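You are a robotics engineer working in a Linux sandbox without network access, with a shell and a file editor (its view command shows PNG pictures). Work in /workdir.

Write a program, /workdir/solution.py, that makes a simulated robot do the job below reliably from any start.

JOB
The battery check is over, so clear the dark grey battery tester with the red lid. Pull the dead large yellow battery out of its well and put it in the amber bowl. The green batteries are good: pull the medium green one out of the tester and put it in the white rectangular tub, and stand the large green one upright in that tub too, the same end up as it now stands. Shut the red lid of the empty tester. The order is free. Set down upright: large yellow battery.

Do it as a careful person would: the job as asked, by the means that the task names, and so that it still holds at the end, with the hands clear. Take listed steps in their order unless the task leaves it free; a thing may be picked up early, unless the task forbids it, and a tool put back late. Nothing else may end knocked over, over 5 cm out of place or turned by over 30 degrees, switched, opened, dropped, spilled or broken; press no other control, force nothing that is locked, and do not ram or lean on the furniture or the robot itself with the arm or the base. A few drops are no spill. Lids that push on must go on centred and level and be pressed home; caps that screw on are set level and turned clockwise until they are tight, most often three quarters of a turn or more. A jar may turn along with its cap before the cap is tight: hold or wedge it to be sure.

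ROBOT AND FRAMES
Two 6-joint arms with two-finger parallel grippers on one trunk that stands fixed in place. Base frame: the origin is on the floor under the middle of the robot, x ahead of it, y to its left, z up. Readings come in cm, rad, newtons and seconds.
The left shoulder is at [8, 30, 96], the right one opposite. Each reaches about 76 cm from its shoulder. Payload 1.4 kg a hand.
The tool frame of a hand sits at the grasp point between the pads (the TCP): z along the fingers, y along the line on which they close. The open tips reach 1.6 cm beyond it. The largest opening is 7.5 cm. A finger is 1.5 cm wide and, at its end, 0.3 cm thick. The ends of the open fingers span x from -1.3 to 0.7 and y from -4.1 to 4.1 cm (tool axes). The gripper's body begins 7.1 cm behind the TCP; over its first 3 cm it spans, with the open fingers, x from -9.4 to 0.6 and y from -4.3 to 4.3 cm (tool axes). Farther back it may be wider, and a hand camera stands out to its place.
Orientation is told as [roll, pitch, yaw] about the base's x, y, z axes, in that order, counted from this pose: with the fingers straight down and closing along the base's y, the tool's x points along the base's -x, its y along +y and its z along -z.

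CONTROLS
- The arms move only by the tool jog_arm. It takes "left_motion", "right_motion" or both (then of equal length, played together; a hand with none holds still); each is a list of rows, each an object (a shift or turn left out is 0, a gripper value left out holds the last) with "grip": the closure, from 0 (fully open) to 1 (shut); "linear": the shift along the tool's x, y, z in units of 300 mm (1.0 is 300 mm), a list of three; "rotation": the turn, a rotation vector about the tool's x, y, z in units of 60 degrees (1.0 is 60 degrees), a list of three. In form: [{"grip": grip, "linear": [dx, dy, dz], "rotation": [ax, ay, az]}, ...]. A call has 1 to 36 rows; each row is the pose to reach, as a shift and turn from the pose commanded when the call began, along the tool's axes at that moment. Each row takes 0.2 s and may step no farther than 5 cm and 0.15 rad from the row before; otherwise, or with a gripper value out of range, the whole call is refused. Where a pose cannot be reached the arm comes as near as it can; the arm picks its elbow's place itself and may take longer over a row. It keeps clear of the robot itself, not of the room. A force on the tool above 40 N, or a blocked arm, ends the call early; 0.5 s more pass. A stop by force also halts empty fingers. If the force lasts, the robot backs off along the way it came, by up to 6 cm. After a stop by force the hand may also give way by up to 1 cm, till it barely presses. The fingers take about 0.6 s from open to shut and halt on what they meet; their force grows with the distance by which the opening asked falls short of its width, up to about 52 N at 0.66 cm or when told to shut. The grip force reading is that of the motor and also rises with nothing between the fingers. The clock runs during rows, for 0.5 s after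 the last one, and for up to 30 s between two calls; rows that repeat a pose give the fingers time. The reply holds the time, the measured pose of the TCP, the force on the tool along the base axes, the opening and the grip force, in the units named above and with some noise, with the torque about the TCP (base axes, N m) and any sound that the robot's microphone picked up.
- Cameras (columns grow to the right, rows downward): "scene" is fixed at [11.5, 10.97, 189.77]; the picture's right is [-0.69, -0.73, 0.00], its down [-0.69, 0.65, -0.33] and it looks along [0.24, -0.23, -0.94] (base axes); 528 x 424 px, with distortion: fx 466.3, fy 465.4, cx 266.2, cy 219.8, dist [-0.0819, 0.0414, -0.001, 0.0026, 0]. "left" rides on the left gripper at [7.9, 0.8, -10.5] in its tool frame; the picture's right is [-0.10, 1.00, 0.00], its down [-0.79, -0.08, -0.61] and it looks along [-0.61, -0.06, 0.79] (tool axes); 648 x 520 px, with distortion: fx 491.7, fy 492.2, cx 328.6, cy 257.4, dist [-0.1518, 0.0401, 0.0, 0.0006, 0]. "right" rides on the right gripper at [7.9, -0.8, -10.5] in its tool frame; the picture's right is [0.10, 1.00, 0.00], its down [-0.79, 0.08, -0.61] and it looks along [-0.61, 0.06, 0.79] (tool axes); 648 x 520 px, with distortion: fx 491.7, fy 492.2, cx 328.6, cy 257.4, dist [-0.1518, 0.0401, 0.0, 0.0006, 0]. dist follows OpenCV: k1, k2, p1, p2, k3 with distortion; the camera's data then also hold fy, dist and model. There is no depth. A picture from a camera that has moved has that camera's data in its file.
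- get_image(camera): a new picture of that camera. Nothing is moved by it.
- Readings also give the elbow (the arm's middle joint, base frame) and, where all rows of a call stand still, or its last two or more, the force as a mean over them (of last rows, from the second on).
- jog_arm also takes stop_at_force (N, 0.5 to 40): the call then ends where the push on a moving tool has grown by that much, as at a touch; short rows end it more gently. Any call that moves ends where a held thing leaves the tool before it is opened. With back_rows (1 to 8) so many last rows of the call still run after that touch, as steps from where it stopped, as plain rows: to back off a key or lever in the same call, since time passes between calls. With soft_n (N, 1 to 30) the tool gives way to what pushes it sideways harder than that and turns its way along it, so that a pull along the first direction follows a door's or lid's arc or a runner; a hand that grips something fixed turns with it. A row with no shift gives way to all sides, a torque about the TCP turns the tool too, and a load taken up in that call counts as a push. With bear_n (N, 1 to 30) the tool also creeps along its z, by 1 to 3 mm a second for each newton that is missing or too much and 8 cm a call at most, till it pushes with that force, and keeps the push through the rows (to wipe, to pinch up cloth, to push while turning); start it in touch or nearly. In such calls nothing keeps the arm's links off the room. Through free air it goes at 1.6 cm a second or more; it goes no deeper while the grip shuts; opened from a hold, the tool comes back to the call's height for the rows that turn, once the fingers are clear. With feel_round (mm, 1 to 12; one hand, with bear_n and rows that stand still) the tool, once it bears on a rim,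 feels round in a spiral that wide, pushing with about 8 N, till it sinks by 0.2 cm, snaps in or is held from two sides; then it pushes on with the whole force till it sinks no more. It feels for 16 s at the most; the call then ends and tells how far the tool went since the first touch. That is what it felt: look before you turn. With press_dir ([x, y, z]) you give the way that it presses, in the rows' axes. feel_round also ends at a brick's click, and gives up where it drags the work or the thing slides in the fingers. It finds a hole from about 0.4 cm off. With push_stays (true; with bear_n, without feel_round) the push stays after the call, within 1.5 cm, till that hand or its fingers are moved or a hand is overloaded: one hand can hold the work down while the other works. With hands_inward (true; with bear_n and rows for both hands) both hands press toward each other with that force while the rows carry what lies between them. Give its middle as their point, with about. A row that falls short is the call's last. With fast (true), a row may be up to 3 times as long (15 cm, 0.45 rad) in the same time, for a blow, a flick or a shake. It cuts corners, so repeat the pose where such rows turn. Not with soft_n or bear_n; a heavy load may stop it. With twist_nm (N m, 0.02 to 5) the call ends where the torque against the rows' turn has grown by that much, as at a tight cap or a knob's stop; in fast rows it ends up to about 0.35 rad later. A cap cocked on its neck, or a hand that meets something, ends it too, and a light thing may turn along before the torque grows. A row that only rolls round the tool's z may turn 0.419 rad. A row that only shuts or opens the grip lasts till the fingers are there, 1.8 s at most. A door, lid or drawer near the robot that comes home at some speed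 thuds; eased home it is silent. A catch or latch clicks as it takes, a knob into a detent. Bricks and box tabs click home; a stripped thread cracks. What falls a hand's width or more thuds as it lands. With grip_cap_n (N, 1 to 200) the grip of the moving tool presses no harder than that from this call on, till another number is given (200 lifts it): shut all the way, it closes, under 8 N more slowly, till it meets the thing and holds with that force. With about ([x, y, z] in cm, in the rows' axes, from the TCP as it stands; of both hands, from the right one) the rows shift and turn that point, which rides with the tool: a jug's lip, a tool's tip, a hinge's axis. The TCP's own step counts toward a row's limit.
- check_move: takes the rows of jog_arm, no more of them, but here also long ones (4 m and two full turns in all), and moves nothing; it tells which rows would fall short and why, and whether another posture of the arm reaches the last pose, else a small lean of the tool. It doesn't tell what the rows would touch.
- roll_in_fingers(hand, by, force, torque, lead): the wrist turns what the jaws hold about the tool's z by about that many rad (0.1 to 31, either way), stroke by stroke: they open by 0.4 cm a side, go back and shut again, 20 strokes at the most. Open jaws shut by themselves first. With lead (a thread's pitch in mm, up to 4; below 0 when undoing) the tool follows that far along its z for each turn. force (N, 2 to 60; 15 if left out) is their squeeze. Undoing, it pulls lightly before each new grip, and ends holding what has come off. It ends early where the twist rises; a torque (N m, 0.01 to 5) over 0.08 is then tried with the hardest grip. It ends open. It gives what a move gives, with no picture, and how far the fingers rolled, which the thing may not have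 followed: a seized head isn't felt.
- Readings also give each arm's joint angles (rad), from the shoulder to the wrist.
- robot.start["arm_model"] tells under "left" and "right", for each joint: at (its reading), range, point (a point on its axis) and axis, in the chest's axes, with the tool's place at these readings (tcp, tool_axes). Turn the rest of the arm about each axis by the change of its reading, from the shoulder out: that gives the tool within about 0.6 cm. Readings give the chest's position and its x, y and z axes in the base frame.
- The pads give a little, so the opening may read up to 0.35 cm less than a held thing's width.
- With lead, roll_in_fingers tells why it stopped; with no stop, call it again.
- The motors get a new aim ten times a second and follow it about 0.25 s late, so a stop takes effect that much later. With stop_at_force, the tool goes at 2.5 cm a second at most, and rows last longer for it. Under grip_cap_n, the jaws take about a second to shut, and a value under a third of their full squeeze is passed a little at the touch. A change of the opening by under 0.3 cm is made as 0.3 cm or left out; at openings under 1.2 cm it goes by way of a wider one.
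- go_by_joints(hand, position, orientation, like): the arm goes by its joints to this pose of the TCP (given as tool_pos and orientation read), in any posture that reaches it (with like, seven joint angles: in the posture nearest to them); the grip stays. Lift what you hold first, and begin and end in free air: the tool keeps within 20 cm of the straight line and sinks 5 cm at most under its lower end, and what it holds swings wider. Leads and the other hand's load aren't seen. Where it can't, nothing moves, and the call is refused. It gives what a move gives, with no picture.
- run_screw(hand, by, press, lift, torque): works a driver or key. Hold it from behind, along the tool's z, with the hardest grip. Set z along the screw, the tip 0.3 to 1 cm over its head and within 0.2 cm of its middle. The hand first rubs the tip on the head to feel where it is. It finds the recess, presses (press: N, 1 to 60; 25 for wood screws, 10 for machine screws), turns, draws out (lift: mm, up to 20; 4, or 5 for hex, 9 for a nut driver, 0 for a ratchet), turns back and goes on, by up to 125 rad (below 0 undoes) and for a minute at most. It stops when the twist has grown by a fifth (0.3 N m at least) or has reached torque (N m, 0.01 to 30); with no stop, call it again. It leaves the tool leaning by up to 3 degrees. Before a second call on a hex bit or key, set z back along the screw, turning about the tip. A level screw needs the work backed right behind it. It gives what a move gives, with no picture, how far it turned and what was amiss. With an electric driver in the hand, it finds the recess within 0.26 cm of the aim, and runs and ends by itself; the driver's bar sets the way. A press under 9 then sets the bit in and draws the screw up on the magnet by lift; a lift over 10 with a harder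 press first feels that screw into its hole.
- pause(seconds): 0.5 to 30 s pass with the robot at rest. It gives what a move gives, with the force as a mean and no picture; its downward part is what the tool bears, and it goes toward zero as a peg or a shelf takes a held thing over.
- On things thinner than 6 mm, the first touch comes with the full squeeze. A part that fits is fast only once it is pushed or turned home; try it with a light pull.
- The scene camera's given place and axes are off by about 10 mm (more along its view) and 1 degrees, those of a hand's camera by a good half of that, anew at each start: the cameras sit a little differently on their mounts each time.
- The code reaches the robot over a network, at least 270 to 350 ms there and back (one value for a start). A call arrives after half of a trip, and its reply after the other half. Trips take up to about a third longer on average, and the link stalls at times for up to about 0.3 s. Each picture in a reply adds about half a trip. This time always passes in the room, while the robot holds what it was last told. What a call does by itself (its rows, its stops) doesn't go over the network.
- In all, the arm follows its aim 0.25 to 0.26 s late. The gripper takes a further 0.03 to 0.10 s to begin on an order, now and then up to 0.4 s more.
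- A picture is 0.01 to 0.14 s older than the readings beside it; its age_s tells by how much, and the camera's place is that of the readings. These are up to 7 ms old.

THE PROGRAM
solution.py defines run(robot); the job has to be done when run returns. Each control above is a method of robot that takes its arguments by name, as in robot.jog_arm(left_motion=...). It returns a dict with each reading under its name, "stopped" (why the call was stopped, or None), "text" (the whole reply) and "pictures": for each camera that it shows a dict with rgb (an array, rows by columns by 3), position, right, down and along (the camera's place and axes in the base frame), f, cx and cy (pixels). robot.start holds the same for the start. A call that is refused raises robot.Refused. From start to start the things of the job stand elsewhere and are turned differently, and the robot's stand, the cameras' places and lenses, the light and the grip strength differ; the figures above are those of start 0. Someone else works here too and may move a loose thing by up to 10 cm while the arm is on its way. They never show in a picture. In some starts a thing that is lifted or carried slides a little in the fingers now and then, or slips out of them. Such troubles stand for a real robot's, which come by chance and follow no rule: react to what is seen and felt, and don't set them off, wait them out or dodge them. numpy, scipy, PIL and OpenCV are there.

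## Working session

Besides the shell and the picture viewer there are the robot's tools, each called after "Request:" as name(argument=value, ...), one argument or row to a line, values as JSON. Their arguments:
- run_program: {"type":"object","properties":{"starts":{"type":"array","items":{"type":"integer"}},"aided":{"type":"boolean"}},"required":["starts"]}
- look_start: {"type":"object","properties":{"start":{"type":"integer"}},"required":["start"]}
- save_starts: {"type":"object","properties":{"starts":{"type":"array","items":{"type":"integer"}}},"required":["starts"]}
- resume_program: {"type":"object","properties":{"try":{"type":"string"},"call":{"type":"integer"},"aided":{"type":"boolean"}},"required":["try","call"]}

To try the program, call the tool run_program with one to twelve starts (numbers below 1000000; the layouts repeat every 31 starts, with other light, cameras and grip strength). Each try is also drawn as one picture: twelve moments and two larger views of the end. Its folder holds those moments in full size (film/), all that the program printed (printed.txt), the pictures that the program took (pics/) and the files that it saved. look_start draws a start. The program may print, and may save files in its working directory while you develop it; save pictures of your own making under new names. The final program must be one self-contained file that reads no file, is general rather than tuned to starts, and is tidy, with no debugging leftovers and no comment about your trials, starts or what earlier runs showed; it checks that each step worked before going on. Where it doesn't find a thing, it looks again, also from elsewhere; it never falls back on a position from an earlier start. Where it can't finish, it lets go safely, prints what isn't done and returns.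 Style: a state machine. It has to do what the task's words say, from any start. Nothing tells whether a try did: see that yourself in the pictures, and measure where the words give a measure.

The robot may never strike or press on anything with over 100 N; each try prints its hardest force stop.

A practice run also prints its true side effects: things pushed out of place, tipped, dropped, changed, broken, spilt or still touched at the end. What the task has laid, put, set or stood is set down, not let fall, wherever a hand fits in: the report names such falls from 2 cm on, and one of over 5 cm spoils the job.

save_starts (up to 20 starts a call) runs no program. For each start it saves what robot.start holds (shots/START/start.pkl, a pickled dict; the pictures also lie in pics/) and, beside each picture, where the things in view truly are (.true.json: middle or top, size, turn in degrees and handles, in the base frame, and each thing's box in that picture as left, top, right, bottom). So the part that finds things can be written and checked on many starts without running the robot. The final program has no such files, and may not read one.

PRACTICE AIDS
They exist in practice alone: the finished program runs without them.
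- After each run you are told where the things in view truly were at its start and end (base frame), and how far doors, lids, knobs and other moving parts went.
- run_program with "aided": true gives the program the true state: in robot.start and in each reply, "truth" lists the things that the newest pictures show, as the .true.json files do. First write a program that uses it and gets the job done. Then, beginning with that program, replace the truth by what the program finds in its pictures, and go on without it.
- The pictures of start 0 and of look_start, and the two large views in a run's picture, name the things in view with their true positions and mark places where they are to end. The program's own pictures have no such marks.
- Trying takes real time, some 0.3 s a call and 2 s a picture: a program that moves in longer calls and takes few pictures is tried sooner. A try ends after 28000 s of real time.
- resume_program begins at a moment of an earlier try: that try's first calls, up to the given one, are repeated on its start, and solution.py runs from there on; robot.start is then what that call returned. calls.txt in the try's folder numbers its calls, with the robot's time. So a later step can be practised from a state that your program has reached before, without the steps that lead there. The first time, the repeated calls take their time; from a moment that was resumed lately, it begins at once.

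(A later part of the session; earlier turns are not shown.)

```bash
cd /workdir && ls -la . src dev && cat mk.sh && wc -l src/* dev/*.py
```

```text
.:
total 124
drwxr-xr-x 10 agent agent  4096 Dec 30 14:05 .
drwxr-xr-x 22 root  root   4096 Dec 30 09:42 ..
drwxr-xr-x  2 agent agent  4096 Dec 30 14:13 __pycache__
drwxr-xr-x  2 agent agent  4096 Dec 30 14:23 dev
-rw-r--r--  1 agent agent   576 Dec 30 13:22 hm.py
-rwxr-xr-x  1 agent agent   232 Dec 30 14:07 mk.sh
-rw-r--r--  1 agent agent   520 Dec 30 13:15 mont.py
-rw-r--r--  1 agent agent   590 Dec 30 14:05 ov.py
drwxr-xr-x  2 agent agent  4096 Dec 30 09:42 pics
drwxr-xr-x 25 agent agent  4096 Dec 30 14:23 runs
drwxr-xr-x 22 agent agent  4096 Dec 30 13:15 shots
-rw-r--r--  1 agent agent 58668 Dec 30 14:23 solution.py
drwxr-xr-x  2 agent agent  4096 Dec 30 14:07 src
drwxr-xr-x  3 agent agent  4096 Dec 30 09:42 start0
-rw-r--r--  1 agent agent   786 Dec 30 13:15 summ.py
drwxr-xr-x  2 agent agent  4096 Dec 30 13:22 v
-rw-r--r--  1 agent agent   503 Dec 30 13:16 zoom.py

dev:
total 224
drwxr-xr-x  2 agent agent  4096 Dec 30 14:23 .
drwxr-xr-x 10 agent agent  4096 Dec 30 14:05 ..
-rw-r--r--  1 agent agent 22160 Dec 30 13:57 G.pkl
-rw-r--r--  1 agent agent 53602 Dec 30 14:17 _all.py
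-rw-r--r--  1 agent agent  1522 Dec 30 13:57 a10.py
-rw-r--r--  1 agent agent  1375 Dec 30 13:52 a7.py
-rw-r--r--  1 agent agent  1513 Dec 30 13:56 a8.py
-rw-r--r--  1 agent agent   797 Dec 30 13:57 a9.py
-rw-r--r--  1 agent agent  5580 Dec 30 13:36 base.py
-rw-r--r--  1 agent agent   836 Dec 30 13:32 data.py
-rw-r--r--  1 agent agent   902 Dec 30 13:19 e1.py
-rw-r--r--  1 agent agent   690 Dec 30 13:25 e2.py
-rw-r--r--  1 agent agent   778 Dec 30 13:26 e3.py
-rw-r--r--  1 agent agent  2614 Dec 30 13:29 e4.py
-rw-r--r--  1 agent agent   704 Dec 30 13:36 e5.py
-rw-r--r--  1 agent agent  1695 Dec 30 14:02 e6.py
-rw-r--r--  1 agent agent   843 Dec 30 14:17 e7.py
-rw-r--r--  1 agent agent   804 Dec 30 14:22 e8.py
-rw-r--r--  1 agent agent  1228 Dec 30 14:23 e9.py
-rw-r--r--  1 agent agent  1282 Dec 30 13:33 edge.py
-rw-r--r--  1 agent agent  2769 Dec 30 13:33 fing.py
-rw-r--r--  1 agent agent  1817 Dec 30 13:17 kin.py
-rw-r--r--  1 agent agent  1362 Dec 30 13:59 lib.py
-rw-r--r--  1 agent agent  1746 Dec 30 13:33 mount.pkl
-rw-r--r--  1 agent agent  1486 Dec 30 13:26 ov.py
-rw-r--r--  1 agent agent   606 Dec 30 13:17 reach.py
-rw-r--r--  1 agent agent  3278 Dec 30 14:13 spy.py
-rw-r--r--  1 agent agent   560 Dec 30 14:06 stub.py
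-rw-r--r--  1 agent agent   509 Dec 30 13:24 t1.py
-rw-r--r--  1 agent agent  1227 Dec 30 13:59 t2.py
-rw-r--r--  1 agent agent   620 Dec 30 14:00 t3.py
-rw-r--r--  1 agent agent  1161 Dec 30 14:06 t4.py
-rw-r--r--  1 agent agent  1809 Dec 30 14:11 t5.py
-rw-r--r--  1 agent agent   779 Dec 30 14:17 t6.py
-rw-r--r--  1 agent agent  8842 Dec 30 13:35 tmodel.py

src:
total 72
drwxr-xr-x  2 agent agent  4096 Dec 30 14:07 .
drwxr-xr-x 10 agent agent  4096 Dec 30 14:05 ..
-rw-r--r--  1 agent agent  2301 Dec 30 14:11 10_geometry.py
-rw-r--r--  1 agent agent  8263 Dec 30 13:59 20_arm.py
-rw-r--r--  1 agent agent 15379 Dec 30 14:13 30_vision.py
-rw-r--r--  1 agent agent  6139 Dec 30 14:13 40_things.py
-rw-r--r--  1 agent agent  8162 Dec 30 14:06 60_plan.py
-rw-r--r--  1 agent agent 13358 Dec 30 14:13 70_job.py
#!/bin/sh
# usage: mk.sh [final | extra files...]
cd /workdir
if [ "$1" = final ]; then cat src/[0-9]*.py > solution.py
else cat src/[0-9]*.py "$@" dev/spy.py > solution.py; fi
python3 -m py_compile solution.py && wc -l solution.py
    93 src/10_geometry.py
   174 src/20_arm.py
   298 src/30_vision.py
   131 src/40_things.py
   152 src/60_plan.py
   303 src/70_job.py
  1151 dev/_all.py
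    25 dev/a10.py
    18 dev/a7.py
    20 dev/a8.py
     9 dev/a9.py
   102 dev/base.py
    16 dev/data.py
    20 dev/e1.py
    18 dev/e2.py
    18 dev/e3.py
    49 dev/e4.py
    13 dev/e5.py
    27 dev/e6.py
    15 dev/e7.py
    13 dev/e8.py
    17 dev/e9.py
    24 dev/edge.py
    56 dev/fing.py
    36 dev/kin.py
    22 dev/lib.py
    28 dev/ov.py
     9 dev/reach.py
    56 dev/spy.py
     9 dev/stub.py
    10 dev/t1.py
    22 dev/t2.py
    14 dev/t3.py
    18 dev/t4.py
    29 dev/t5.py
    15 dev/t6.py
   139 dev/tmodel.py
  3169 total
```

```bash
cd /workdir && cat src/10_geometry.py src/20_arm.py
```

```text
"""Clear the battery tester: sort the three batteries and shut the lid.

The scene camera maps the counter. The hand cameras find the batteries, guide the
grasps and check every step. Lengths are in cm, angles in rad, all in the base frame.
"""
from collections import namedtuple
from copy import copy

import cv2
import numpy as np
from scipy.ndimage import map_coordinates
from scipy.optimize import least_squares
from scipy.spatial.transform import Rotation

UP = np.array([0.0, 0.0, 1.0])
FINGERS_DOWN = np.diag([-1.0, 1.0, -1.0])
COUNTER = 91.4
FULL_OPENING = 7.5
DEG = np.pi / 180


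class Setback(Exception):
    """A step did not work as planned."""


# ---------------------------------------------------------------- geometry

def rot(vector):
    return cv2.Rodrigues(np.array(vector, float))[0]


def rotvec(matrix):
    return Rotation.from_matrix(matrix).as_rotvec()


def norm(vector):
    return np.linalg.norm(vector, axis=-1)


def unit(vector):
    return vector / (norm(vector)[..., None] + 1e-12)


def wrap(angle):
    return (angle + np.pi) % (2 * np.pi) - np.pi


def heading(yaw):
    return np.array([np.cos(yaw), np.sin(yaw), 0.0])


def bearing(vector):
    return np.arctan2(vector[1], vector[0])


def tool_axes(yaw, tilt):
    """Axes of a tool whose fingers lean by tilt from straight down toward the heading yaw."""
    return rot(yaw * UP) @ rot([0, -tilt, 0]) @ FINGERS_DOWN


class Pose(namedtuple("Pose", "p R")):
    """A place and its axes."""

    def __matmul__(self, other):
        return Pose(self.p + self.R @ other.p, self.R @ other.R)

    def inverse(self):
        return Pose(-self.R.T @ self.p, self.R.T)

    def outer(self, points):
        return np.asarray(points, float) @ self.R.T + self.p

    def inner(self, points):
        return (np.asarray(points, float) - self.p) @ self.R

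    def shifted(self, by):
        return Pose(self.p + by, self.R)

    def turned(self, by, pivot):
        turn = rot(by)
        return Pose(pivot + turn @ (self.p - pivot), turn @ self.R)

    def toward(self, other, share):
        return Pose(self.p + share * (other.p - self.p), self.R @ rot(share * rotvec(self.R.T @ other.R)))


ORIGIN = Pose(np.zeros(3), np.eye(3))


def level(place, yaw=0.0):
    return Pose(np.array(place, float), rot(yaw * UP))


# ---------------------------------------------------------------- arms

class Arm:
    """Kinematics of one arm, built from the robot's own arm model."""

    def __init__(self, model, chest):
        real = norm(np.array(model["axis"])) > 0.5
        self.at = np.array(model["at"])[real]
        self.range = np.array(model["range"])[real]
        self.points = np.array(model["point"])[real] + chest
        self.axes = unit(np.array(model["axis"])[real])
        self.tool = Pose(np.array(model["tcp"]) + chest, rot(rotvec(np.array(model["tool_axes"]).T)))
        base, shoulder, elbow, forearm, hand, roll = self.points
        wrist = hand + self.axes[4] * ((roll - hand) @ self.axes[4])
        self.base, self.wrist = base, self.tool.inner(wrist)
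        self.shoulder = norm((shoulder - base)[:2]), shoulder[2]
        self.links = norm(np.diff([shoulder, elbow, forearm, wrist], axis=0))
        self.zero = self.angles(self.tool)[0]
        self.signs = np.array([np.sign(wrap(self.angles(self.forward(self.at + step))[0] - self.zero) @ step)
                               for step in 0.01 * np.eye(6)])

    def angles(self, pose):
        upper, fore, last = self.links
        wrist = pose.outer(self.wrist)
        swing = bearing(wrist - self.base)
        out, fingers = heading(swing), pose.R[:, 2]
        pitch = np.arctan2(fingers[2], fingers @ out)
        side = np.arcsin(np.clip(fingers[1] * out[0] - fingers[0] * out[1], -1, 1))
        far = (wrist - self.base) @ out - self.shoulder[0] - last * np.cos(pitch)
        high = wrist[2] - self.shoulder[1] - last * np.sin(pitch)
        span = np.hypot(far, high)
        bend = np.arccos(np.clip((span ** 2 - upper ** 2 - fore ** 2) / (2 * upper * fore), -1, 1))
        lift = np.arctan2(high, far) + np.arctan2(fore * np.sin(bend), upper + fore * np.cos(bend))
        across = np.cos(pitch) * UP - np.sin(pitch) * out
        roll = np.arctan2(across @ pose.R[:, 1], -across @ pose.R[:, 0])
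        return np.array([swing, lift, bend, pitch - lift + bend, side, roll]), upper + fore - span

    def inverse(self, pose):
        """Joint angles for a pose, and the reach that is left over."""
        angles, spare = self.angles(pose)
        return self.at + self.signs * wrap(angles - self.zero), spare

    def forward(self, joints):
        chain = ORIGIN
        for point, axis, turn in zip(self.points, self.axes, joints - self.at):
            chain = chain @ ORIGIN.turned(axis * turn, point)
        return chain @ self.tool


class Hand:
    """One hand. Its poses are true ones: the readings with the measured errors taken out."""

    FRICTION = np.array([0.004, 0.010, 0.007, 0.006, 0.005, 0.005])
    ERRORS = np.array([0.01, 0.01, 0.01, 0.05, 0.03, 0.05, 2.5, 2.5, 0.4])

    def __init__(self, robot, side):
        self.robot, self.side, self.reply = robot, side, robot.start
        self.arm = Arm(robot.start["arm_model"][side], np.array(robot.start["chest position"]))
        self.told_mount = self.read_pose().inverse() @ camera_pose(robot.start["pictures"][side])
        self.mount = self.told_mount
        self.offsets, self.shift = np.zeros(6), np.zeros(3)
        self.calibrated = False
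        self.resync()

    def read_pose(self):
        axes = Rotation.from_euler("xyz", self.reply[self.side + "_orientation"]).as_matrix()
        return Pose(np.array(self.reply[self.side + "_tool_pos"], float), axes @ FINGERS_DOWN)

    def resync(self):
        """Take the pose that is read as the one commanded, as after a call that ended early."""
        self.command = self.read_pose()
        self.joints = self.arm.inverse(self.command)[0]
        self.sag, self.drag = np.zeros(6), np.zeros(6)

    def true(self, joints):
        return self.arm.forward(joints + self.offsets).shifted(self.shift)

    @property
    def pose(self):
        return self.true(self.arm.inverse(self.read_pose())[0])

    @property
    def goal(self):
        return self.true(self.joints)

    @property
    def width(self):
        return self.reply[self.side + "_width"]

    def solve(self, pose):
        """Joint readings for a pose, and how far inside the arm's range it lies (cm)."""
        joints, spare = self.arm.inverse(pose.shifted(-self.shift))
        joints = joints - self.offsets
        room = min((joints - self.arm.range[:, 0]).min(), (self.arm.range[:, 1] - joints).min())
        return joints, min(spare, 20 * room)

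    def margin(self, *poses):
        return min(self.solve(pose)[1] for pose in poses)

    def radial(self, point):
        return bearing(point - self.arm.base)

    def play(self, path, opening=None, **options):
        """Run through joint goals, one a row, leading each by the friction that it has to overcome."""
        for first in range(0, len(path), 36):
            rows, start = [], self.command
            for joints in path[first:first + 36]:
                self.drag = np.clip(self.drag + joints - self.joints, -self.FRICTION, self.FRICTION)
                self.joints = joints
                aim = np.clip(joints + self.sag + self.drag, *(self.arm.range + [0.03, -0.03]).T)
                self.command = self.arm.forward(aim)
                step = start.inverse() @ self.command
                rows.append({"linear": list(step.p / 30), "rotation": list(rotvec(step.R) / (60 * DEG))})
                if opening is not None:
                    rows[-1]["grip"] = 1 - opening / FULL_OPENING
            try:
                self.reply = self.robot.jog_arm(**{self.side + "_motion": rows}, **options)
            except self.robot.Refused as refusal:
                self.resync()
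                raise Setback(f"a move was refused: {refusal}")
            if self.reply["stopped"] or "out of reach" in self.reply["text"]:
                self.resync()
                raise Setback(f"the {self.side} arm stopped: {self.reply['stopped'] or 'out of reach'}")

    def move(self, *poses, pace=2.0, opening=None):
        """Go in straight lines through the poses, by pace cm a row."""
        path, start = [], self.goal
        for end in poses:
            rows = int(1 + max(norm(end.p - start.p) / pace, norm(rotvec(start.R.T @ end.R)) / (0.04 * pace)))
            for row in range(1, rows + 1):
                joints, margin = self.solve(start.toward(end, row / rows))
                if margin < 0:
                    raise Setback(f"a pose is beyond the {self.side} arm")
                path.append(joints)
            start = end
        self.play(path, opening)

    def swing(self, pose, opening=None):
        """Go to a pose by the joints, in free air."""
        joints, start = self.solve(pose)[0], self.goal
        rows = int(2 + max(norm(pose.p - start.p) / 2.5, np.abs(joints - self.joints).max() / 0.06,
                           norm(rotvec(start.R.T @ pose.R)) / 0.08))
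        self.play(list(np.linspace(self.joints, joints, rows + 1)[1:]), opening)

    def settle(self, within=0.15):
        """Take out what friction and load leave between the goal and the pose that is read."""
        for _ in range(4):
            if norm(self.pose.p - self.goal.p) < within:
                break
            error = self.joints - self.arm.inverse(self.read_pose())[0]
            self.sag = np.clip(self.sag + 0.8 * error, -0.06, 0.06)
            self.play([self.joints])

    def grip(self, opening):
        self.play([self.joints] * 3, opening)

    def look(self):
        picture = self.robot.get_image(camera=self.side)["pictures"][self.side]
        joints = self.arm.inverse(camera_pose(picture) @ self.told_mount.inverse())[0]
        return HandView(picture, self, joints)

    def calibrate(self, view, seen, known):
        """Find the errors of the readings from a thing that was seen at one pose and stands at another."""
        from_tool = view.tool.inverse() @ seen

        def misfit(errors):
            now = self.arm.forward(view.joints + errors[:6]).shifted(errors[6:]) @ from_tool
            return np.r_[(now.p - known.p) / 0.1, rotvec(now.R @ known.R.T) / [0.005, 0.005, 0.03],
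                         errors / self.ERRORS]

        errors = least_squares(misfit, np.zeros(9)).x
        self.offsets, self.shift, self.calibrated = errors[:6], errors[6:], True
```

```bash
cd /workdir && cat src/30_vision.py
```

```text
# ---------------------------------------------------------------- pictures

LABEL_TINTS = {"green": (-2.2, 2.2, 0.0), "yellow": (-1.2, 2.7, -1.5)}


def camera_pose(picture):
    axes = np.c_[picture["right"], picture["down"], picture["along"]]
    return Pose(np.array(picture["position"], float), rot(rotvec(axes)))


def ramp(value, low, high):
    return np.clip((value - low) / (high - low), 0, 1)


def sample(image, pixels):
    return map_coordinates(image, [pixels[..., 1], pixels[..., 0]], order=1, mode="nearest")


class View:
    """A picture with its camera's pose and a map for each colour that is looked for."""

    def __init__(self, picture, camera=None, blur=0.6):
        self.picture, self.camera = picture, camera or camera_pose(picture)
        self.focal = np.array([picture["f"], picture.get("fy", picture["f"])])
        self.centre = np.array([picture["cx"], picture["cy"]])
        self.dist = np.array(picture.get("dist", np.zeros(5)), float)
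        self.image = image = cv2.GaussianBlur(picture["rgb"].astype(np.float32), (0, 0), blur)
        self.hidden, self.screens = np.zeros(image.shape[:2], bool), []
        r, g, b = np.moveaxis(image / (image.max(2, keepdims=True) + 12), 2, 0)
        light = np.log(image.mean(2) + 8) / 1.2
        self.maps = {
            "red": ramp(r - g - 0.6 * np.abs(g - b), 0.1, 0.36),
            "yellow": ramp(np.minimum(r, g) - b - 0.8 * np.maximum(np.abs(r - g) - 0.2, 0), 0.15, 0.5),
            "green": ramp(g - r - 1.5 * np.maximum(b - g, 0), 0.03, 0.28),
            "pale": light,
            "dark": -light,
        }

    def label_view(self, colour, distance):
        """This view with a map for labels that far away: their print is filled in, their edges are unbiased."""
        size = 2 * int(0.4 * self.focal[0] / distance) + 1
        disc = cv2.getStructuringElement(cv2.MORPH_ELLIPSE, (size, size))
        tint = self.image @ np.float32(LABEL_TINTS[colour]) / (cv2.GaussianBlur(self.image.max(2), (0, 0), 10) + 12)
        view = copy(self)
        view.maps = {**self.maps, colour: cv2.morphologyEx(tint, cv2.MORPH_CLOSE, disc)}
        return view

    def project(self, points):
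        local = self.camera.inner(points)
        depth = np.maximum(local[..., 2], 0.1)
        x, y = local[..., 0] / depth, local[..., 1] / depth
        k1, k2, p1, p2, k3 = self.dist
        r2 = np.minimum(x * x + y * y, 1.5)
        gain = 1 + r2 * (k1 + r2 * (k2 + r2 * k3))
        return self.centre + self.focal * np.stack([x * (gain + 2 * p1 * y) + p2 * (r2 + 2 * x * x),
                                                    y * (gain + 2 * p2 * x) + p1 * (r2 + 2 * y * y)], -1)

    def on_plane(self, pixel, height):
        """The point at that height which the pixel shows, or None if it looks over the plane."""
        flat = ((np.array(pixel, float) - self.centre) / self.focal).reshape(1, 1, 2)
        ray = self.camera.R @ np.r_[cv2.undistortPoints(flat, np.eye(3), self.dist).ravel(), 1]
        length = (height - self.camera.p[2]) / (ray[2] or 1e-9)
        return self.camera.p + length * ray if 0 < length < 200 else None

    def shows(self, pixels):
        size = np.array(self.hidden.shape[::-1])
        column, row = np.moveaxis(np.clip(pixels, 0, size - 1).astype(int), -1, 0)
        return ((pixels > 2) & (pixels < size - 3)).all(-1) & ~self.hidden[row, column]

    def screened(self, points):
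        """Which of these points lie behind one of the things listed as screens."""
        behind = np.zeros(len(points), bool)
        for model, pose in self.screens:
            eye = pose.inner(self.camera.p)
            for part in model.parts:
                length = part.hit(eye, pose.inner(points) - eye)
                behind |= (length > 0) & (length < 1)
        return behind

    def sees(self, points):
        return self.shows(self.project(points)) & ~self.screened(points)


class HandView(View):
    """A picture from a hand camera, in which the gripper hides a part."""

    def __init__(self, picture, hand, joints):
        super().__init__(picture, blur=0.9)
        self.hand, self.joints, self.width = hand, joints, hand.width
        self.place()

    def place(self):
        """Set the camera's pose and the gripper's mask from the hand's present calibration."""
        self.tool = self.hand.true(self.joints)
        self.camera = self.tool @ self.hand.mount
        mask = np.zeros(self.hidden.shape, np.uint8)
        for corners in Fingers(self.width).faces():
            rim = np.vstack([np.linspace(a, b, 6) for a, b in zip(corners, np.roll(corners, -1, 0))])
            cv2.fillPoly(mask, [self.project(self.tool.outer(rim)).astype(np.int32)], 1)
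        self.hidden = cv2.dilate(mask, np.ones((7, 7), np.uint8)) > 0


# ---------------------------------------------------------------- shapes

class Box:
    def __init__(self, colour, low, high, pose=ORIGIN):
        self.colour, self.ends, self.pose = colour, np.array([low, high], float), pose

    def hit(self, eye, rays):
        rays = rays @ self.pose.R
        along = (self.ends - self.pose.inner(eye))[:, None] / np.where(np.abs(rays) < 1e-9, 1e-9, rays)
        enter, leave = along.min(0).max(1), along.max(0).min(1)
        return np.where(enter <= leave, enter, np.inf)

    def edges(self, eye):
        points, ways = [], []
        for axis, way in enumerate(np.eye(3)):
            low, high = self.ends[:, axis]
            steps = np.linspace(low, high, max(2, int((high - low) / 0.4) + 1))[1:-1]
            for picks in ((0, 0), (0, 1), (1, 0), (1, 1)):
                corner = self.ends[np.roll((0,) + picks, axis), range(3)] * (1 - way)
                points.append(corner + steps[:, None] * way)
                ways.append(np.tile(way, (len(steps), 1)))
        return self.pose.outer(np.vstack(points)), np.vstack(ways) @ self.pose.R.T


class Cylinder:
    def __init__(self, colour, radius, low, high, centre=(0, 0)):
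        self.colour, self.radius, self.ends, self.centre = colour, radius, (low, high), np.r_[centre, 0.0]

    def hit(self, eye, rays):
        eye = eye - self.centre
        a, b = (rays[:, :2] ** 2).sum(1) + 1e-12, rays[:, :2] @ eye[:2]
        square = b * b - a * (eye[:2] @ eye[:2] - self.radius ** 2)
        half = np.sqrt(np.maximum(square, 0))
        caps = (np.array(self.ends) - eye[2])[:, None] / np.where(np.abs(rays[:, 2]) < 1e-9, 1e-9, rays[:, 2])
        enter, leave = np.maximum((-b - half) / a, caps.min(0)), np.minimum((half - b) / a, caps.max(0))
        return np.where((square > 0) & (enter <= leave), enter, np.inf)

    def edges(self, eye):
        eye = eye - self.centre
        graze = np.arccos(min(1, self.radius / (norm(eye[:2]) + 1e-9)))
        heights = np.linspace(*self.ends, max(4, int((self.ends[1] - self.ends[0]) / 0.2) + 2))[1:-1]
        angles = bearing(eye) + np.linspace(0, 2 * np.pi, 32, endpoint=False)
        ring = np.c_[np.cos(angles), np.sin(angles), 0 * angles]
        points = [self.radius * heading(bearing(eye) + turn) + heights[:, None] * UP for turn in (-graze, graze)]
        points += [self.radius * ring + end * UP for end in self.ends]
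        ways = [np.tile(UP, (2 * len(heights), 1))] + [np.cross(UP, ring)] * 2
        return np.vstack(points) + self.centre, np.vstack(ways)


class Model:
    """Coloured solids. Where two colours meet in a view, the first of them in COLOURS marks the edge."""

    COLOURS = ("red", "yellow", "green", "pale", "dark", "plain")

    def __init__(self, parts):
        self.parts = parts
        self.ranks = np.array([self.COLOURS.index(part.colour) for part in parts])

    def cast(self, eye, points):
        """Colour rank and index of the part that each line of sight meets first; past the last if none."""
        lengths = np.array([part.hit(eye, points - eye) for part in self.parts])
        first, met = lengths.argmin(0), np.isfinite(lengths.min(0))
        return np.where(met, self.ranks[first], len(self.COLOURS)), np.where(met, first, len(self.parts))

    def outline(self, eye):
        """Points on the edges seen from eye, the way out of their colour, and that colour's rank."""
        edges = [part.edges(eye) for part in self.parts]
        points = np.vstack([edge[0] for edge in edges])
        owner = np.repeat(range(len(edges)), [len(edge[0]) for edge in edges])
        normals = unit(np.cross(np.vstack([edge[1] for edge in edges]), points - eye))
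        (a, part_a), (b, part_b) = self.cast(eye, points + 0.01 * normals), self.cast(eye, points - 0.01 * normals)
        first, second, plain = np.minimum(a, b), np.maximum(a, b), self.COLOURS.index("plain")
        keep = (a != b) & ((part_a == owner) | (part_b == owner)) & (first < plain)
        keep &= (first != plain - 1) | (second != plain)
        return points[keep], (normals * np.where(a < b, -1, 1)[:, None])[keep], first[keep]


class Fingers:
    """The outline of the two fingers as the hand's own camera sees it, in the tool frame."""

    CORNERS = np.array([[-5.26, 0, -5.0], [-0.66, 0, 1.57], [0.63, 0, 1.6], [0.63, 0.27, 1.6],
                        [0.66, 0.74, -1.11], [0.68, 2.55, -5.5], [0.68, 2.6, -7.5], [0.68, 0, -7.5]])
    POINTS_PER_EDGE = (16, 3, 2, 8, 10)

    def __init__(self, width):
        self.sides = [(self.CORNERS + [0, width / 2, 0]) * [1, side, 1] for side in (-1, 1)]

    def faces(self):
        palm = np.array([[0.6, -6, -5.9], [0.6, 6, -5.9], [0.6, 6, -10], [0.6, -6, -10]])
        return self.sides + [corners[[0, 1, 2, 7]] for corners in self.sides] + [palm]

    def outline(self, eye):
        points, normals = [], []
        for side, corners in zip((-1, 1), self.sides):
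            for a, b, count in zip(corners, corners[1:], self.POINTS_PER_EDGE):
                points.append(np.linspace(a, b, 2 * count + 1)[1::2])
                normals.append(side * unit(np.cross(b - a, points[-1] - eye)))
        points = np.vstack(points)
        return points, np.vstack(normals), np.full(len(points), Model.COLOURS.index("dark"))


# ---------------------------------------------------------------- fitting shapes to pictures

def trace(view, model, pose):
    """The model's outline in the picture: its points, their pixels, outward normals and colour ranks."""
    points, normals, ranks = model.outline(pose.inner(view.camera.p))
    pixels = view.project(pose.outer(points))
    return points, pixels, unit(view.project(pose.outer(points + 0.05 * normals)) - pixels), ranks


def find_edges(view, model, pose, reach):
    """Look across the outline for the edges. Gives points, edge pixels, normals and edge strengths."""
    points, pixels, normals, ranks = trace(view, model, pose)
    seen = view.sees(pose.outer(points))
    points, pixels, normals, ranks = points[seen], pixels[seen], normals[seen], ranks[seen]
    steps = np.arange(-reach - 1, reach + 1.01, 0.5)
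    profile = np.zeros((len(points), len(steps)))
    for rank in set(ranks):
        own = ranks == rank
        profile[own] = sample(view.maps[Model.COLOURS[rank]], pixels[own, None] + steps[:, None] * normals[own, None])
    fall, steps = profile[:, :-4] - profile[:, 4:], steps[2:-2]
    best = np.clip((fall * np.exp(-0.5 * (steps / reach) ** 2)).argmax(1), 1, len(steps) - 2)
    before, peak, after = (fall[range(len(best)), best + k] for k in (-1, 0, 1))
    offset = steps[best] + 0.25 * np.clip((before - after) / np.minimum(before - 2 * peak + after, -1e-9), -2, 2)
    strength = ramp(peak, 0.06, 0.25) * np.where(ranks > 2, 0.6, 1)
    return points, pixels + offset[:, None] * normals, normals, strength


def fit(sights, pose, pivot, spread, reaches=(16, 12, 8, 5, 4, 3), start=None):
    """Move a pose until the models lie on their edges in the (view, model) sights.

    The rows of spread are the likely shifts and turns (about pivot). The search begins at
    the place of start, if given. Gives the pose and the share of the outline that was found.
    """
    def moved(amounts):
        twist = amounts @ spread
        return pose.turned(twist[3:], pivot).shifted(twist[:3])

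    def gaps(amounts):
        now = moved(amounts)
        return np.concatenate([((view.project(now.outer(points)) - pixels) * normals).sum(1)
                               for (view, _), (points, pixels, normals, _) in zip(sights, edges)])

    amounts, free = np.linalg.pinv(spread[:, :3].T) @ ((start or pose).p - pose.p), np.eye(len(spread))
    for reach in reaches:
        edges = [find_edges(view, model, moved(amounts), reach) for view, model in sights]
        strength = np.concatenate([edge[3] for edge in edges])
        if len(strength) < 20:
            return pose, 0.0
        for _ in range(3):
            gap = gaps(amounts)
            slope = np.array([gaps(amounts + 1e-3 * step) - gap for step in free]) / 1e-3
            weighted = slope * strength ** 2 / ((reach / 4) ** 2 + gap ** 2)
            amounts = amounts - np.linalg.solve(weighted @ slope.T + free, weighted @ gap + amounts)
    return moved(amounts), np.mean((np.abs(gaps(amounts)) < reaches[-1] / 2) & (strength > 0.15))


def spread_of(shifts, turns, axes=np.eye(3)):
    return np.diag(np.r_[shifts, turns]) @ np.kron(np.eye(2), axes.T)


def slide(view, model, pose, span, cell):
    """The pixel shift, within span, at which the model's outline meets most contrast, and that contrast."""
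    points, pixels, normals, ranks = trace(view, model, pose)
    ranks = np.where(view.screened(pose.outer(points)), -1, ranks)
    count = int(span / cell)
    score = np.zeros((2 * count + 1,) * 2)
    for rank in set(ranks) - {-1}:
        image = cv2.GaussianBlur(view.maps[Model.COLOURS[rank]], (0, 0), 0.7 * cell)[::cell, ::cell]
        free = ~view.hidden[::cell, ::cell]
        image, free = (np.pad(layer, 2 * count + 3) for layer in (image * (0.4 if rank > 2 else 1), free))
        for pixel, normal in zip(pixels[ranks == rank] / cell + count + 3, normals[ranks == rank]):
            ends = np.round([pixel - 1.5 * normal, pixel + 1.5 * normal]).astype(int)
            if ends.min() >= 0 and (ends.max(0) + 2 * count < image.shape[::-1]).all():
                inner, outer = (np.s_[row:row + 2 * count + 1, column:column + 2 * count + 1] for column, row in ends)
                score += (image[inner] - image[outer]) * (free[inner] & free[outer])
    row, column = np.unravel_index(score.argmax(), score.shape)
    return (np.array([column, row]) - count) * cell, score.max() / max(len(pixels), 1)


def fit_mount(hand, views):
    """Measure where the hand's camera sits from the outline of the fingers in its pictures."""
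    grid = np.stack(np.meshgrid(*[np.arange(-2, 2.01, 0.2)] * 3), -1).reshape(-1, 3)
    score, sights = -0.4 * norm(grid) ** 2, []
    for view in views:
        view, fingers = View(view.picture, hand.told_mount, blur=1.0), Fingers(view.width)
        points, _, normals, _ = trace(view, fingers, ORIGIN)
        pixels = view.project(points + grid[:, None])
        contrast = sample(view.maps["dark"], pixels - 5 * normals) - sample(view.maps["dark"], pixels + 5 * normals)
        score += np.clip(contrast, -0.2, 0.5).sum(1)
        sights.append((view, fingers))
    start = ORIGIN.shifted(grid[score.argmax()])
    tool, found = fit(sights, start, hand.told_mount.p, spread_of([0.6] * 3, [0.012] * 3), (14, 10, 6, 4, 3))
    return tool.inverse() @ hand.told_mount, found
```

```bash
cd /workdir && cat src/40_things.py src/60_plan.py
```

```text
# ---------------------------------------------------------------- the things of the job

class Cell:
    """A battery. Its pose is that of its middle, with z toward the banded end."""

    def __init__(self, name, colour, radius, length, label, well, home, upright):
        self.name, self.colour, self.radius, self.length = name, colour, radius, length
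        self.label, self.well, self.home, self.upright = label, well, home, upright
        self.in_well, self.pose, self.done, self.setbacks = well is not None, None, False, 0
        self.model = Model(self.parts(np.zeros(3)))

    def parts(self, middle):
        foot = middle[2] - self.length / 2
        return [Cylinder(self.colour, self.radius, foot, foot + self.label, middle[:2]),
                Cylinder("plain", self.radius, foot + self.label, foot + self.length, middle[:2])]


class Tester:
    """The battery tester. Its frame lies on the counter under the lid's hinge, x pointing behind it."""

    HINGE = np.array([0, 0, 7.7])
    MIDDLE = np.array([-3, 0, 5.0])
    LID_OPEN = 100 * DEG
    BODY = [Box("dark", [-7.89, -5.97, 0], [0.38, 5.97, 1.07]),
            Box("dark", [-7.89, -5.97, 1], [-5.93, 5.97, 2.52]),
            Box("dark", [-0.4, -2.93, 1], [0.4, 2.93, 7.2]),
            Box("pale", [-7.6, -5.21, 2.52], [-5.83, 1.55, 2.54]),
            Cylinder("dark", 2.13, 1, 2.79, (-3, 3.4)),
            Cylinder("dark", 1.68, 1, 3.93, (-3, -0.8)),
            Cylinder("dark", 1.08, 1, 3.8, (-3, -4.09))]

    def __init__(self):
        self.pose, self.lid = None, self.LID_OPEN

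    def lid_parts(self, angle):
        pose = Pose(self.HINGE, rot([0, angle, 0]))
        return [Box("red", [-4.56, -5.51, -0.11], [0.29, 5.51, 0.15], pose),
                Box("red", [-6.17, -1.44, -0.11], [-4.46, 1.44, 0.15], pose)]

    def model(self, cells, lid=None):
        held = [part for cell in cells if cell.in_well for part in cell.parts(cell.well)]
        return Model(self.BODY + self.lid_parts(self.lid if lid is None else lid) + held)


class Tub:
    """The white rectangular tub, with its long side along x."""

    HALF = np.array([10.0, 7.0])
    HEIGHT, FLOOR = 4.0, 0.4
    WALLS = Model([Box("plain", [-10, -7, 0], [10, -6.7, 4]), Box("plain", [-10, 6.7, 0], [10, 7, 4]),
                   Box("plain", [-10, -7, 0], [-9.7, 7, 4]), Box("plain", [9.7, -7, 0], [10, 7, 4])])

    def __init__(self):
        self.pose = None

    def spots(self):
        return self.pose.outer([[x, y, self.FLOOR] for x in (-5.5, -4, -2, 0, 2, 4, 5.5) for y in (-2.5, 0, 2.5)])

    def depth(self, points):
        """How far inside the rim the points lie, seen from above."""
        return (self.HALF - np.abs(self.pose.inner(points)[..., :2])).min(-1)


class Bowl:
    """The shallow amber bowl."""

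    RADIUS, HEIGHT, FLOOR = 9.8, 4.5, 0.9

    def __init__(self):
        self.pose = None

    def spots(self):
        ring = [2 * heading(angle) for angle in np.arange(8) * 45 * DEG]
        return self.pose.outer([0 * UP] + ring) + self.FLOOR * UP

    def depth(self, points):
        """How far inside the rim the points lie, seen from above."""
        return self.RADIUS - norm(self.pose.inner(points)[..., :2])


def job_cells():
    return [Cell("large green battery", "green", 1.62, 6.1, 4.8, None, "tub", True),
            Cell("large yellow battery", "yellow", 1.62, 6.1, 4.85, np.array([-3, 3.4, 4.25]), "bowl", True),
            Cell("medium green battery", "green", 1.27, 5.0, 3.9, np.array([-3, -0.8, 4.8]), "tub", False)]


def sight_tester(view, model, guess, span):
    """Fit the tester in a hand's picture, searching span pixels round the guess."""
    shift, _ = slide(view, model, guess, span, 4)
    middle = guess.outer(Tester.MIDDLE)
    turn = view.camera.R @ (np.array([-shift[1], shift[0], 0]) / view.focal[0])
    guess = guess.turned(turn, view.camera.p)
    return fit([(view, model)], guess, guess.outer(Tester.MIDDLE), spread_of([1.5] * 3, [0.08] * 3))


def sight_cell(view, cell, guess, shifts, turns, axes=np.eye(3)):
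    """Fit a battery in a hand's picture near a guess; shifts and turns (in these axes) tell how near."""
    ray = guess.p - view.camera.p
    pixels_per_cm = view.focal[0] / norm(ray)
    labels, spread = view.label_view(cell.colour, norm(ray)), spread_of(shifts, turns, axes)
    starts = []
    for scale in (0.86, 0.93, 1, 1.07, 1.15):
        start = guess.shifted((scale - 1) * ray)
        shift, contrast = slide(labels, cell.model, start, 1.5 * pixels_per_cm, max(2, int(pixels_per_cm / 12)))
        starts.append((contrast, start.shifted(view.camera.R[:, :2] @ shift * scale / pixels_per_cm)))
    reaches = np.maximum(3, np.round(pixels_per_cm * np.array([0.4, 0.3, 0.2, 0.14, 0.1])))
    pose, found = max((fit([(labels, cell.model)], guess, guess.p, spread, reaches, start)
                       for _, start in sorted(starts, key=lambda pair: pair[0])[-3:]), key=lambda pair: pair[1])
    return pose, found * (colour_share(view, cell.model, pose, 0) > 0.4)


def colour_share(view, model, pose, index):
    """How much of a round part shows its colour, where the picture should show that part."""
    part, eye = model.parts[index], pose.inner(view.camera.p)
    across = np.linspace(-0.8, 0.8, 7) * part.radius
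    points = np.stack(np.meshgrid(across, across, np.linspace(*part.ends, 12)[1:-1]), -1).reshape(-1, 3)
    points = points[norm(points[:, :2]) < 0.85 * part.radius] + part.centre
    pixels = view.project(pose.outer(points))
    seen = view.sees(pose.outer(points)) & (model.cast(eye, points)[1] == index)
    return np.mean(sample(view.maps[part.colour], pixels[seen]) > 0.35) if seen.sum() > 10 else 0.0


def blobs(view, colour, least):
    """Middle pixel and area of each patch of a colour, the largest first."""
    mask = ((view.maps[colour] > 0.4) & ~view.hidden).astype(np.uint8)
    mask = cv2.morphologyEx(mask, cv2.MORPH_CLOSE, np.ones((5, 5), np.uint8))
    _, _, stats, middles = cv2.connectedComponentsWithStats(mask)
    areas = stats[1:, cv2.CC_STAT_AREA]
    return [(middles[1 + i], areas[i]) for i in np.argsort(-areas) if areas[i] >= least]


# ---------------------------------------------------------------- planning

Grasp = namedtuple("Grasp", "cost hand tilt yaw")
Place = namedtuple("Place", "cost spot yaw final")


def hand_spheres(opening):
    """Spheres (x, y, z, radius in the tool frame) that cover the fingers, the gripper and its camera."""
    half = opening / 2
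    finger = np.array([[0.2, half + 0.1, 1.3, 0.4], [0.1, half + 0.3, -1, 0.6], [-1.5, half + 0.3, -1, 0.6],
                       [-0.3, half + 0.8, -3, 1.0], [-0.6, half + 1.2, -5, 1.3], [-4, half + 1.2, -5, 1.3],
                       [-1.4, 3, -9, 2.1], [-7.4, 3, -9, 2.1]])
    return np.vstack([finger, finger * [1, -1, 1, 1], [[8.6, 0, -11.4, 2.2], [4, 0, -11.5, 1.2]]])


def above_or_beside(points, top, beside):
    """Distance of points from an upright solid, given how far they are beside it."""
    above = points[:, 2] - top
    return np.where((above > 0) & (beside > 0), np.hypot(above, beside), np.maximum(above, beside))


class Planner:
    """Chooses hand, lean and heading for a grasp, and the spot where the battery is set down."""

    TILTS = np.arange(30, 69, 2.5) * DEG
    TURNS = np.arange(-40, 41, 10) * DEG
    DEPTH, SHORT = 1.5, 0.3

    def __init__(self, hands, scene, cells):
        self.hands, self.scene, self.cells = hands, scene, cells

    def clearance(self, poses, opening, cell):
        """The least room that the hand has in these poses, less the doubt about where things stand."""
        spheres, scene = hand_spheres(opening), self.scene
        points = np.vstack([pose.outer(spheres[:, :3]) for pose in poses])
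        rooms = [points[:, 2] - COUNTER]
        for home, wall in ((scene.tub, 0.8), (scene.bowl, 2.0)):
            rooms.append(above_or_beside(points, COUNTER + home.HEIGHT, np.abs(home.depth(points) - wall / 2) - wall / 2) - 0.7)
        for other in self.cells:
            if other is not cell and other.pose is not None and not (other.in_well and cell.in_well):
                upright = abs(other.pose.R[2, 2]) > 0.7
                wide, high = (other.radius, other.length / 2) if upright else (other.length / 2, other.radius)
                rooms.append(above_or_beside(points, other.pose.p[2] + high, norm((points - other.pose.p)[:, :2]) - wide) - 0.4)
        local = scene.tester.pose.inner(points)
        blocks = [(-3.75, 4.15, 6, 2.5)] + ([] if cell.in_well else [(-2.5, 3, 5.5, 7.9), (0.5, 0.8, 5.5, 13.8)])
        for middle, deep, wide, high in blocks:
            beside = np.maximum(np.abs(local[:, 0] - middle) - deep, np.abs(local[:, 1]) - wide)
            rooms.append(above_or_beside(local, high, beside) - 0.3)
        return (np.min(rooms, 0) - np.tile(spheres[:, 3], len(poses))).min()

    def cost(self, hand, poses, opening, cell):
        margin = hand.margin(*poses)
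        if margin < 0.4:
            return np.inf
        room = self.clearance(poses, opening, cell)
        return 0.5 * max(0, 2.5 - margin) + 2 * max(0, 1 - room) + 10 * max(0, -room)

    def opening(self, cell):
        return 2 * cell.radius + 0.8 if cell.in_well else 2 * cell.radius + 2.6

    def grip_pose(self, cell, middle, yaw, tilt):
        """The tool's pose when it holds an upright battery with that middle."""
        return Pose(middle + (cell.length / 2 - self.DEPTH) * UP - self.SHORT * heading(yaw), tool_axes(yaw, tilt))

    def approach(self, cell, yaw, tilt):
        """Poses to look from, to pause just before the battery, and to grip it."""
        grip, back = self.grip_pose(cell, cell.pose.p, yaw, tilt), -heading(yaw)
        return grip.shifted(7 * back + 6 * UP), grip.shifted(3.6 * back), grip

    def well_cost(self, cell, yaw):
        """The fingers pass best between two batteries when the neighbour lies a little farther off."""
        tester = self.scene.tester
        turn = wrap(yaw - bearing(tester.pose.R[:, 0]))
        for other in self.cells:
            if other is not cell and other.in_well:
                away = turn * np.sign(other.well[1] - cell.well[1]) / DEG
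                return (away - 8) ** 2 / 400 if -16 < away < 30 else np.inf
        return (turn / DEG) ** 2 / 1500 if abs(turn) < 36 * DEG else np.inf

    def grasp(self, cell, hand, tilt):
        options = []
        for turn in self.TURNS:
            yaw = hand.radial(cell.pose.p) + turn
            cost = 0.8 * abs(turn) + (self.well_cost(cell, yaw) if cell.in_well else 0)
            if cost < np.inf:
                poses = self.approach(cell, yaw, tilt)
                cost += self.cost(hand, poses + (poses[2].shifted(3 * UP),), self.opening(cell), cell)
            options.append(Grasp(cost + abs(tilt - 45 * DEG), hand, tilt, yaw))
        return min(options, key=lambda option: option.cost)

    def place(self, cell, hand, tilt, spots, final):
        """The best of the (spot, cost) pairs for setting the battery down with this hand and lean."""
        best = Place(np.inf, None, None, final)
        for spot, liking in sorted(spots, key=lambda pair: pair[1]):
            for turn in self.TURNS[::2][np.argsort(np.abs(self.TURNS[::2]))]:
                cost, yaw = liking + 0.8 * abs(turn), hand.radial(spot) + turn
                if cost < best.cost:
                    down = self.grip_pose(cell, spot + cell.length / 2 * UP, yaw, tilt)
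                    cost += self.cost(hand, (down, down.shifted(5.5 * UP)), 2 * cell.radius + 1.8, cell)
                    best = min(best, Place(cost, spot, yaw, final), key=lambda option: option.cost)
        return best

    def elbow_room(self, cell, spot):
        gaps = [norm((other.pose.p - spot)[:2]) for other in self.cells if other is not cell and other.pose is not None]
        return max(0, 7.5 - min(gaps, default=9)) ** 2 / 2

    def home_spots(self, cell, hand):
        """Spots in the battery's home. One that leaves room for another battery is liked better."""
        home = getattr(self.scene, cell.home)
        shared = any(other is not cell and other.home == cell.home and not other.done for other in self.cells)
        spots = []
        for spot in home.spots():
            off = home.pose.inner(spot)
            cost = 0.6 * max(0, 6 - home.depth(spot)) + 0.05 * norm(off[:2]) + self.elbow_room(cell, spot)
            if shared:
                cost += max(0, 4 - abs(off[0])) - 0.08 * (spot - home.pose.p) @ heading(hand.radial(spot)) + 0.5
            spots.append((spot, cost))
        return spots

    def relay_spots(self, cell):
        """Free spots on the counter from which the hand on the home's side can take the battery on."""
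        scene = self.scene
        base = min((hand.arm.base for hand in self.hands), key=lambda base: norm(base - getattr(scene, cell.home).pose.p))
        spots = []
        for x in range(-21, 0, 3):
            for y in range(-18, 19, 3):
                spot = scene.tester.pose.p + [x, y, 0]
                local = scene.tester.pose.inner(spot)
                room = min(-scene.tub.depth(spot), -scene.bowl.depth(spot), max(abs(local[0] + 3.75) - 4.15, abs(local[1]) - 6))
                if room > 3.5 and scene.is_counter(spot):
                    far = norm((spot - base)[:2])
                    spots.append((spot, 3 + 0.4 * max(0, 7 - room) + 0.3 * max(0, far - 54) + self.elbow_room(cell, spot)))
        return spots

    def best_place(self, cell, hand, tilt, relays):
        home = self.place(cell, hand, tilt, self.home_spots(cell, hand), True)
        relay = self.place(cell, hand, tilt, relays, False) if home.cost > 3 else home
        return min(home, relay, key=lambda option: option.cost)

    def plan(self, cell):
        """The cheapest pair of grasp and place, or None."""
        relays = self.relay_spots(cell)
        grasps = sorted((self.grasp(cell, hand, tilt) for hand in self.hands for tilt in self.TILTS), key=lambda g: g.cost)
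        best, least = None, 30
        for grasp in grasps:
            if grasp.cost < least:
                place = self.best_place(cell, grasp.hand, grasp.tilt, relays)
                if grasp.cost + place.cost < least:
                    best, least = (grasp, place), grasp.cost + place.cost
        return best
```

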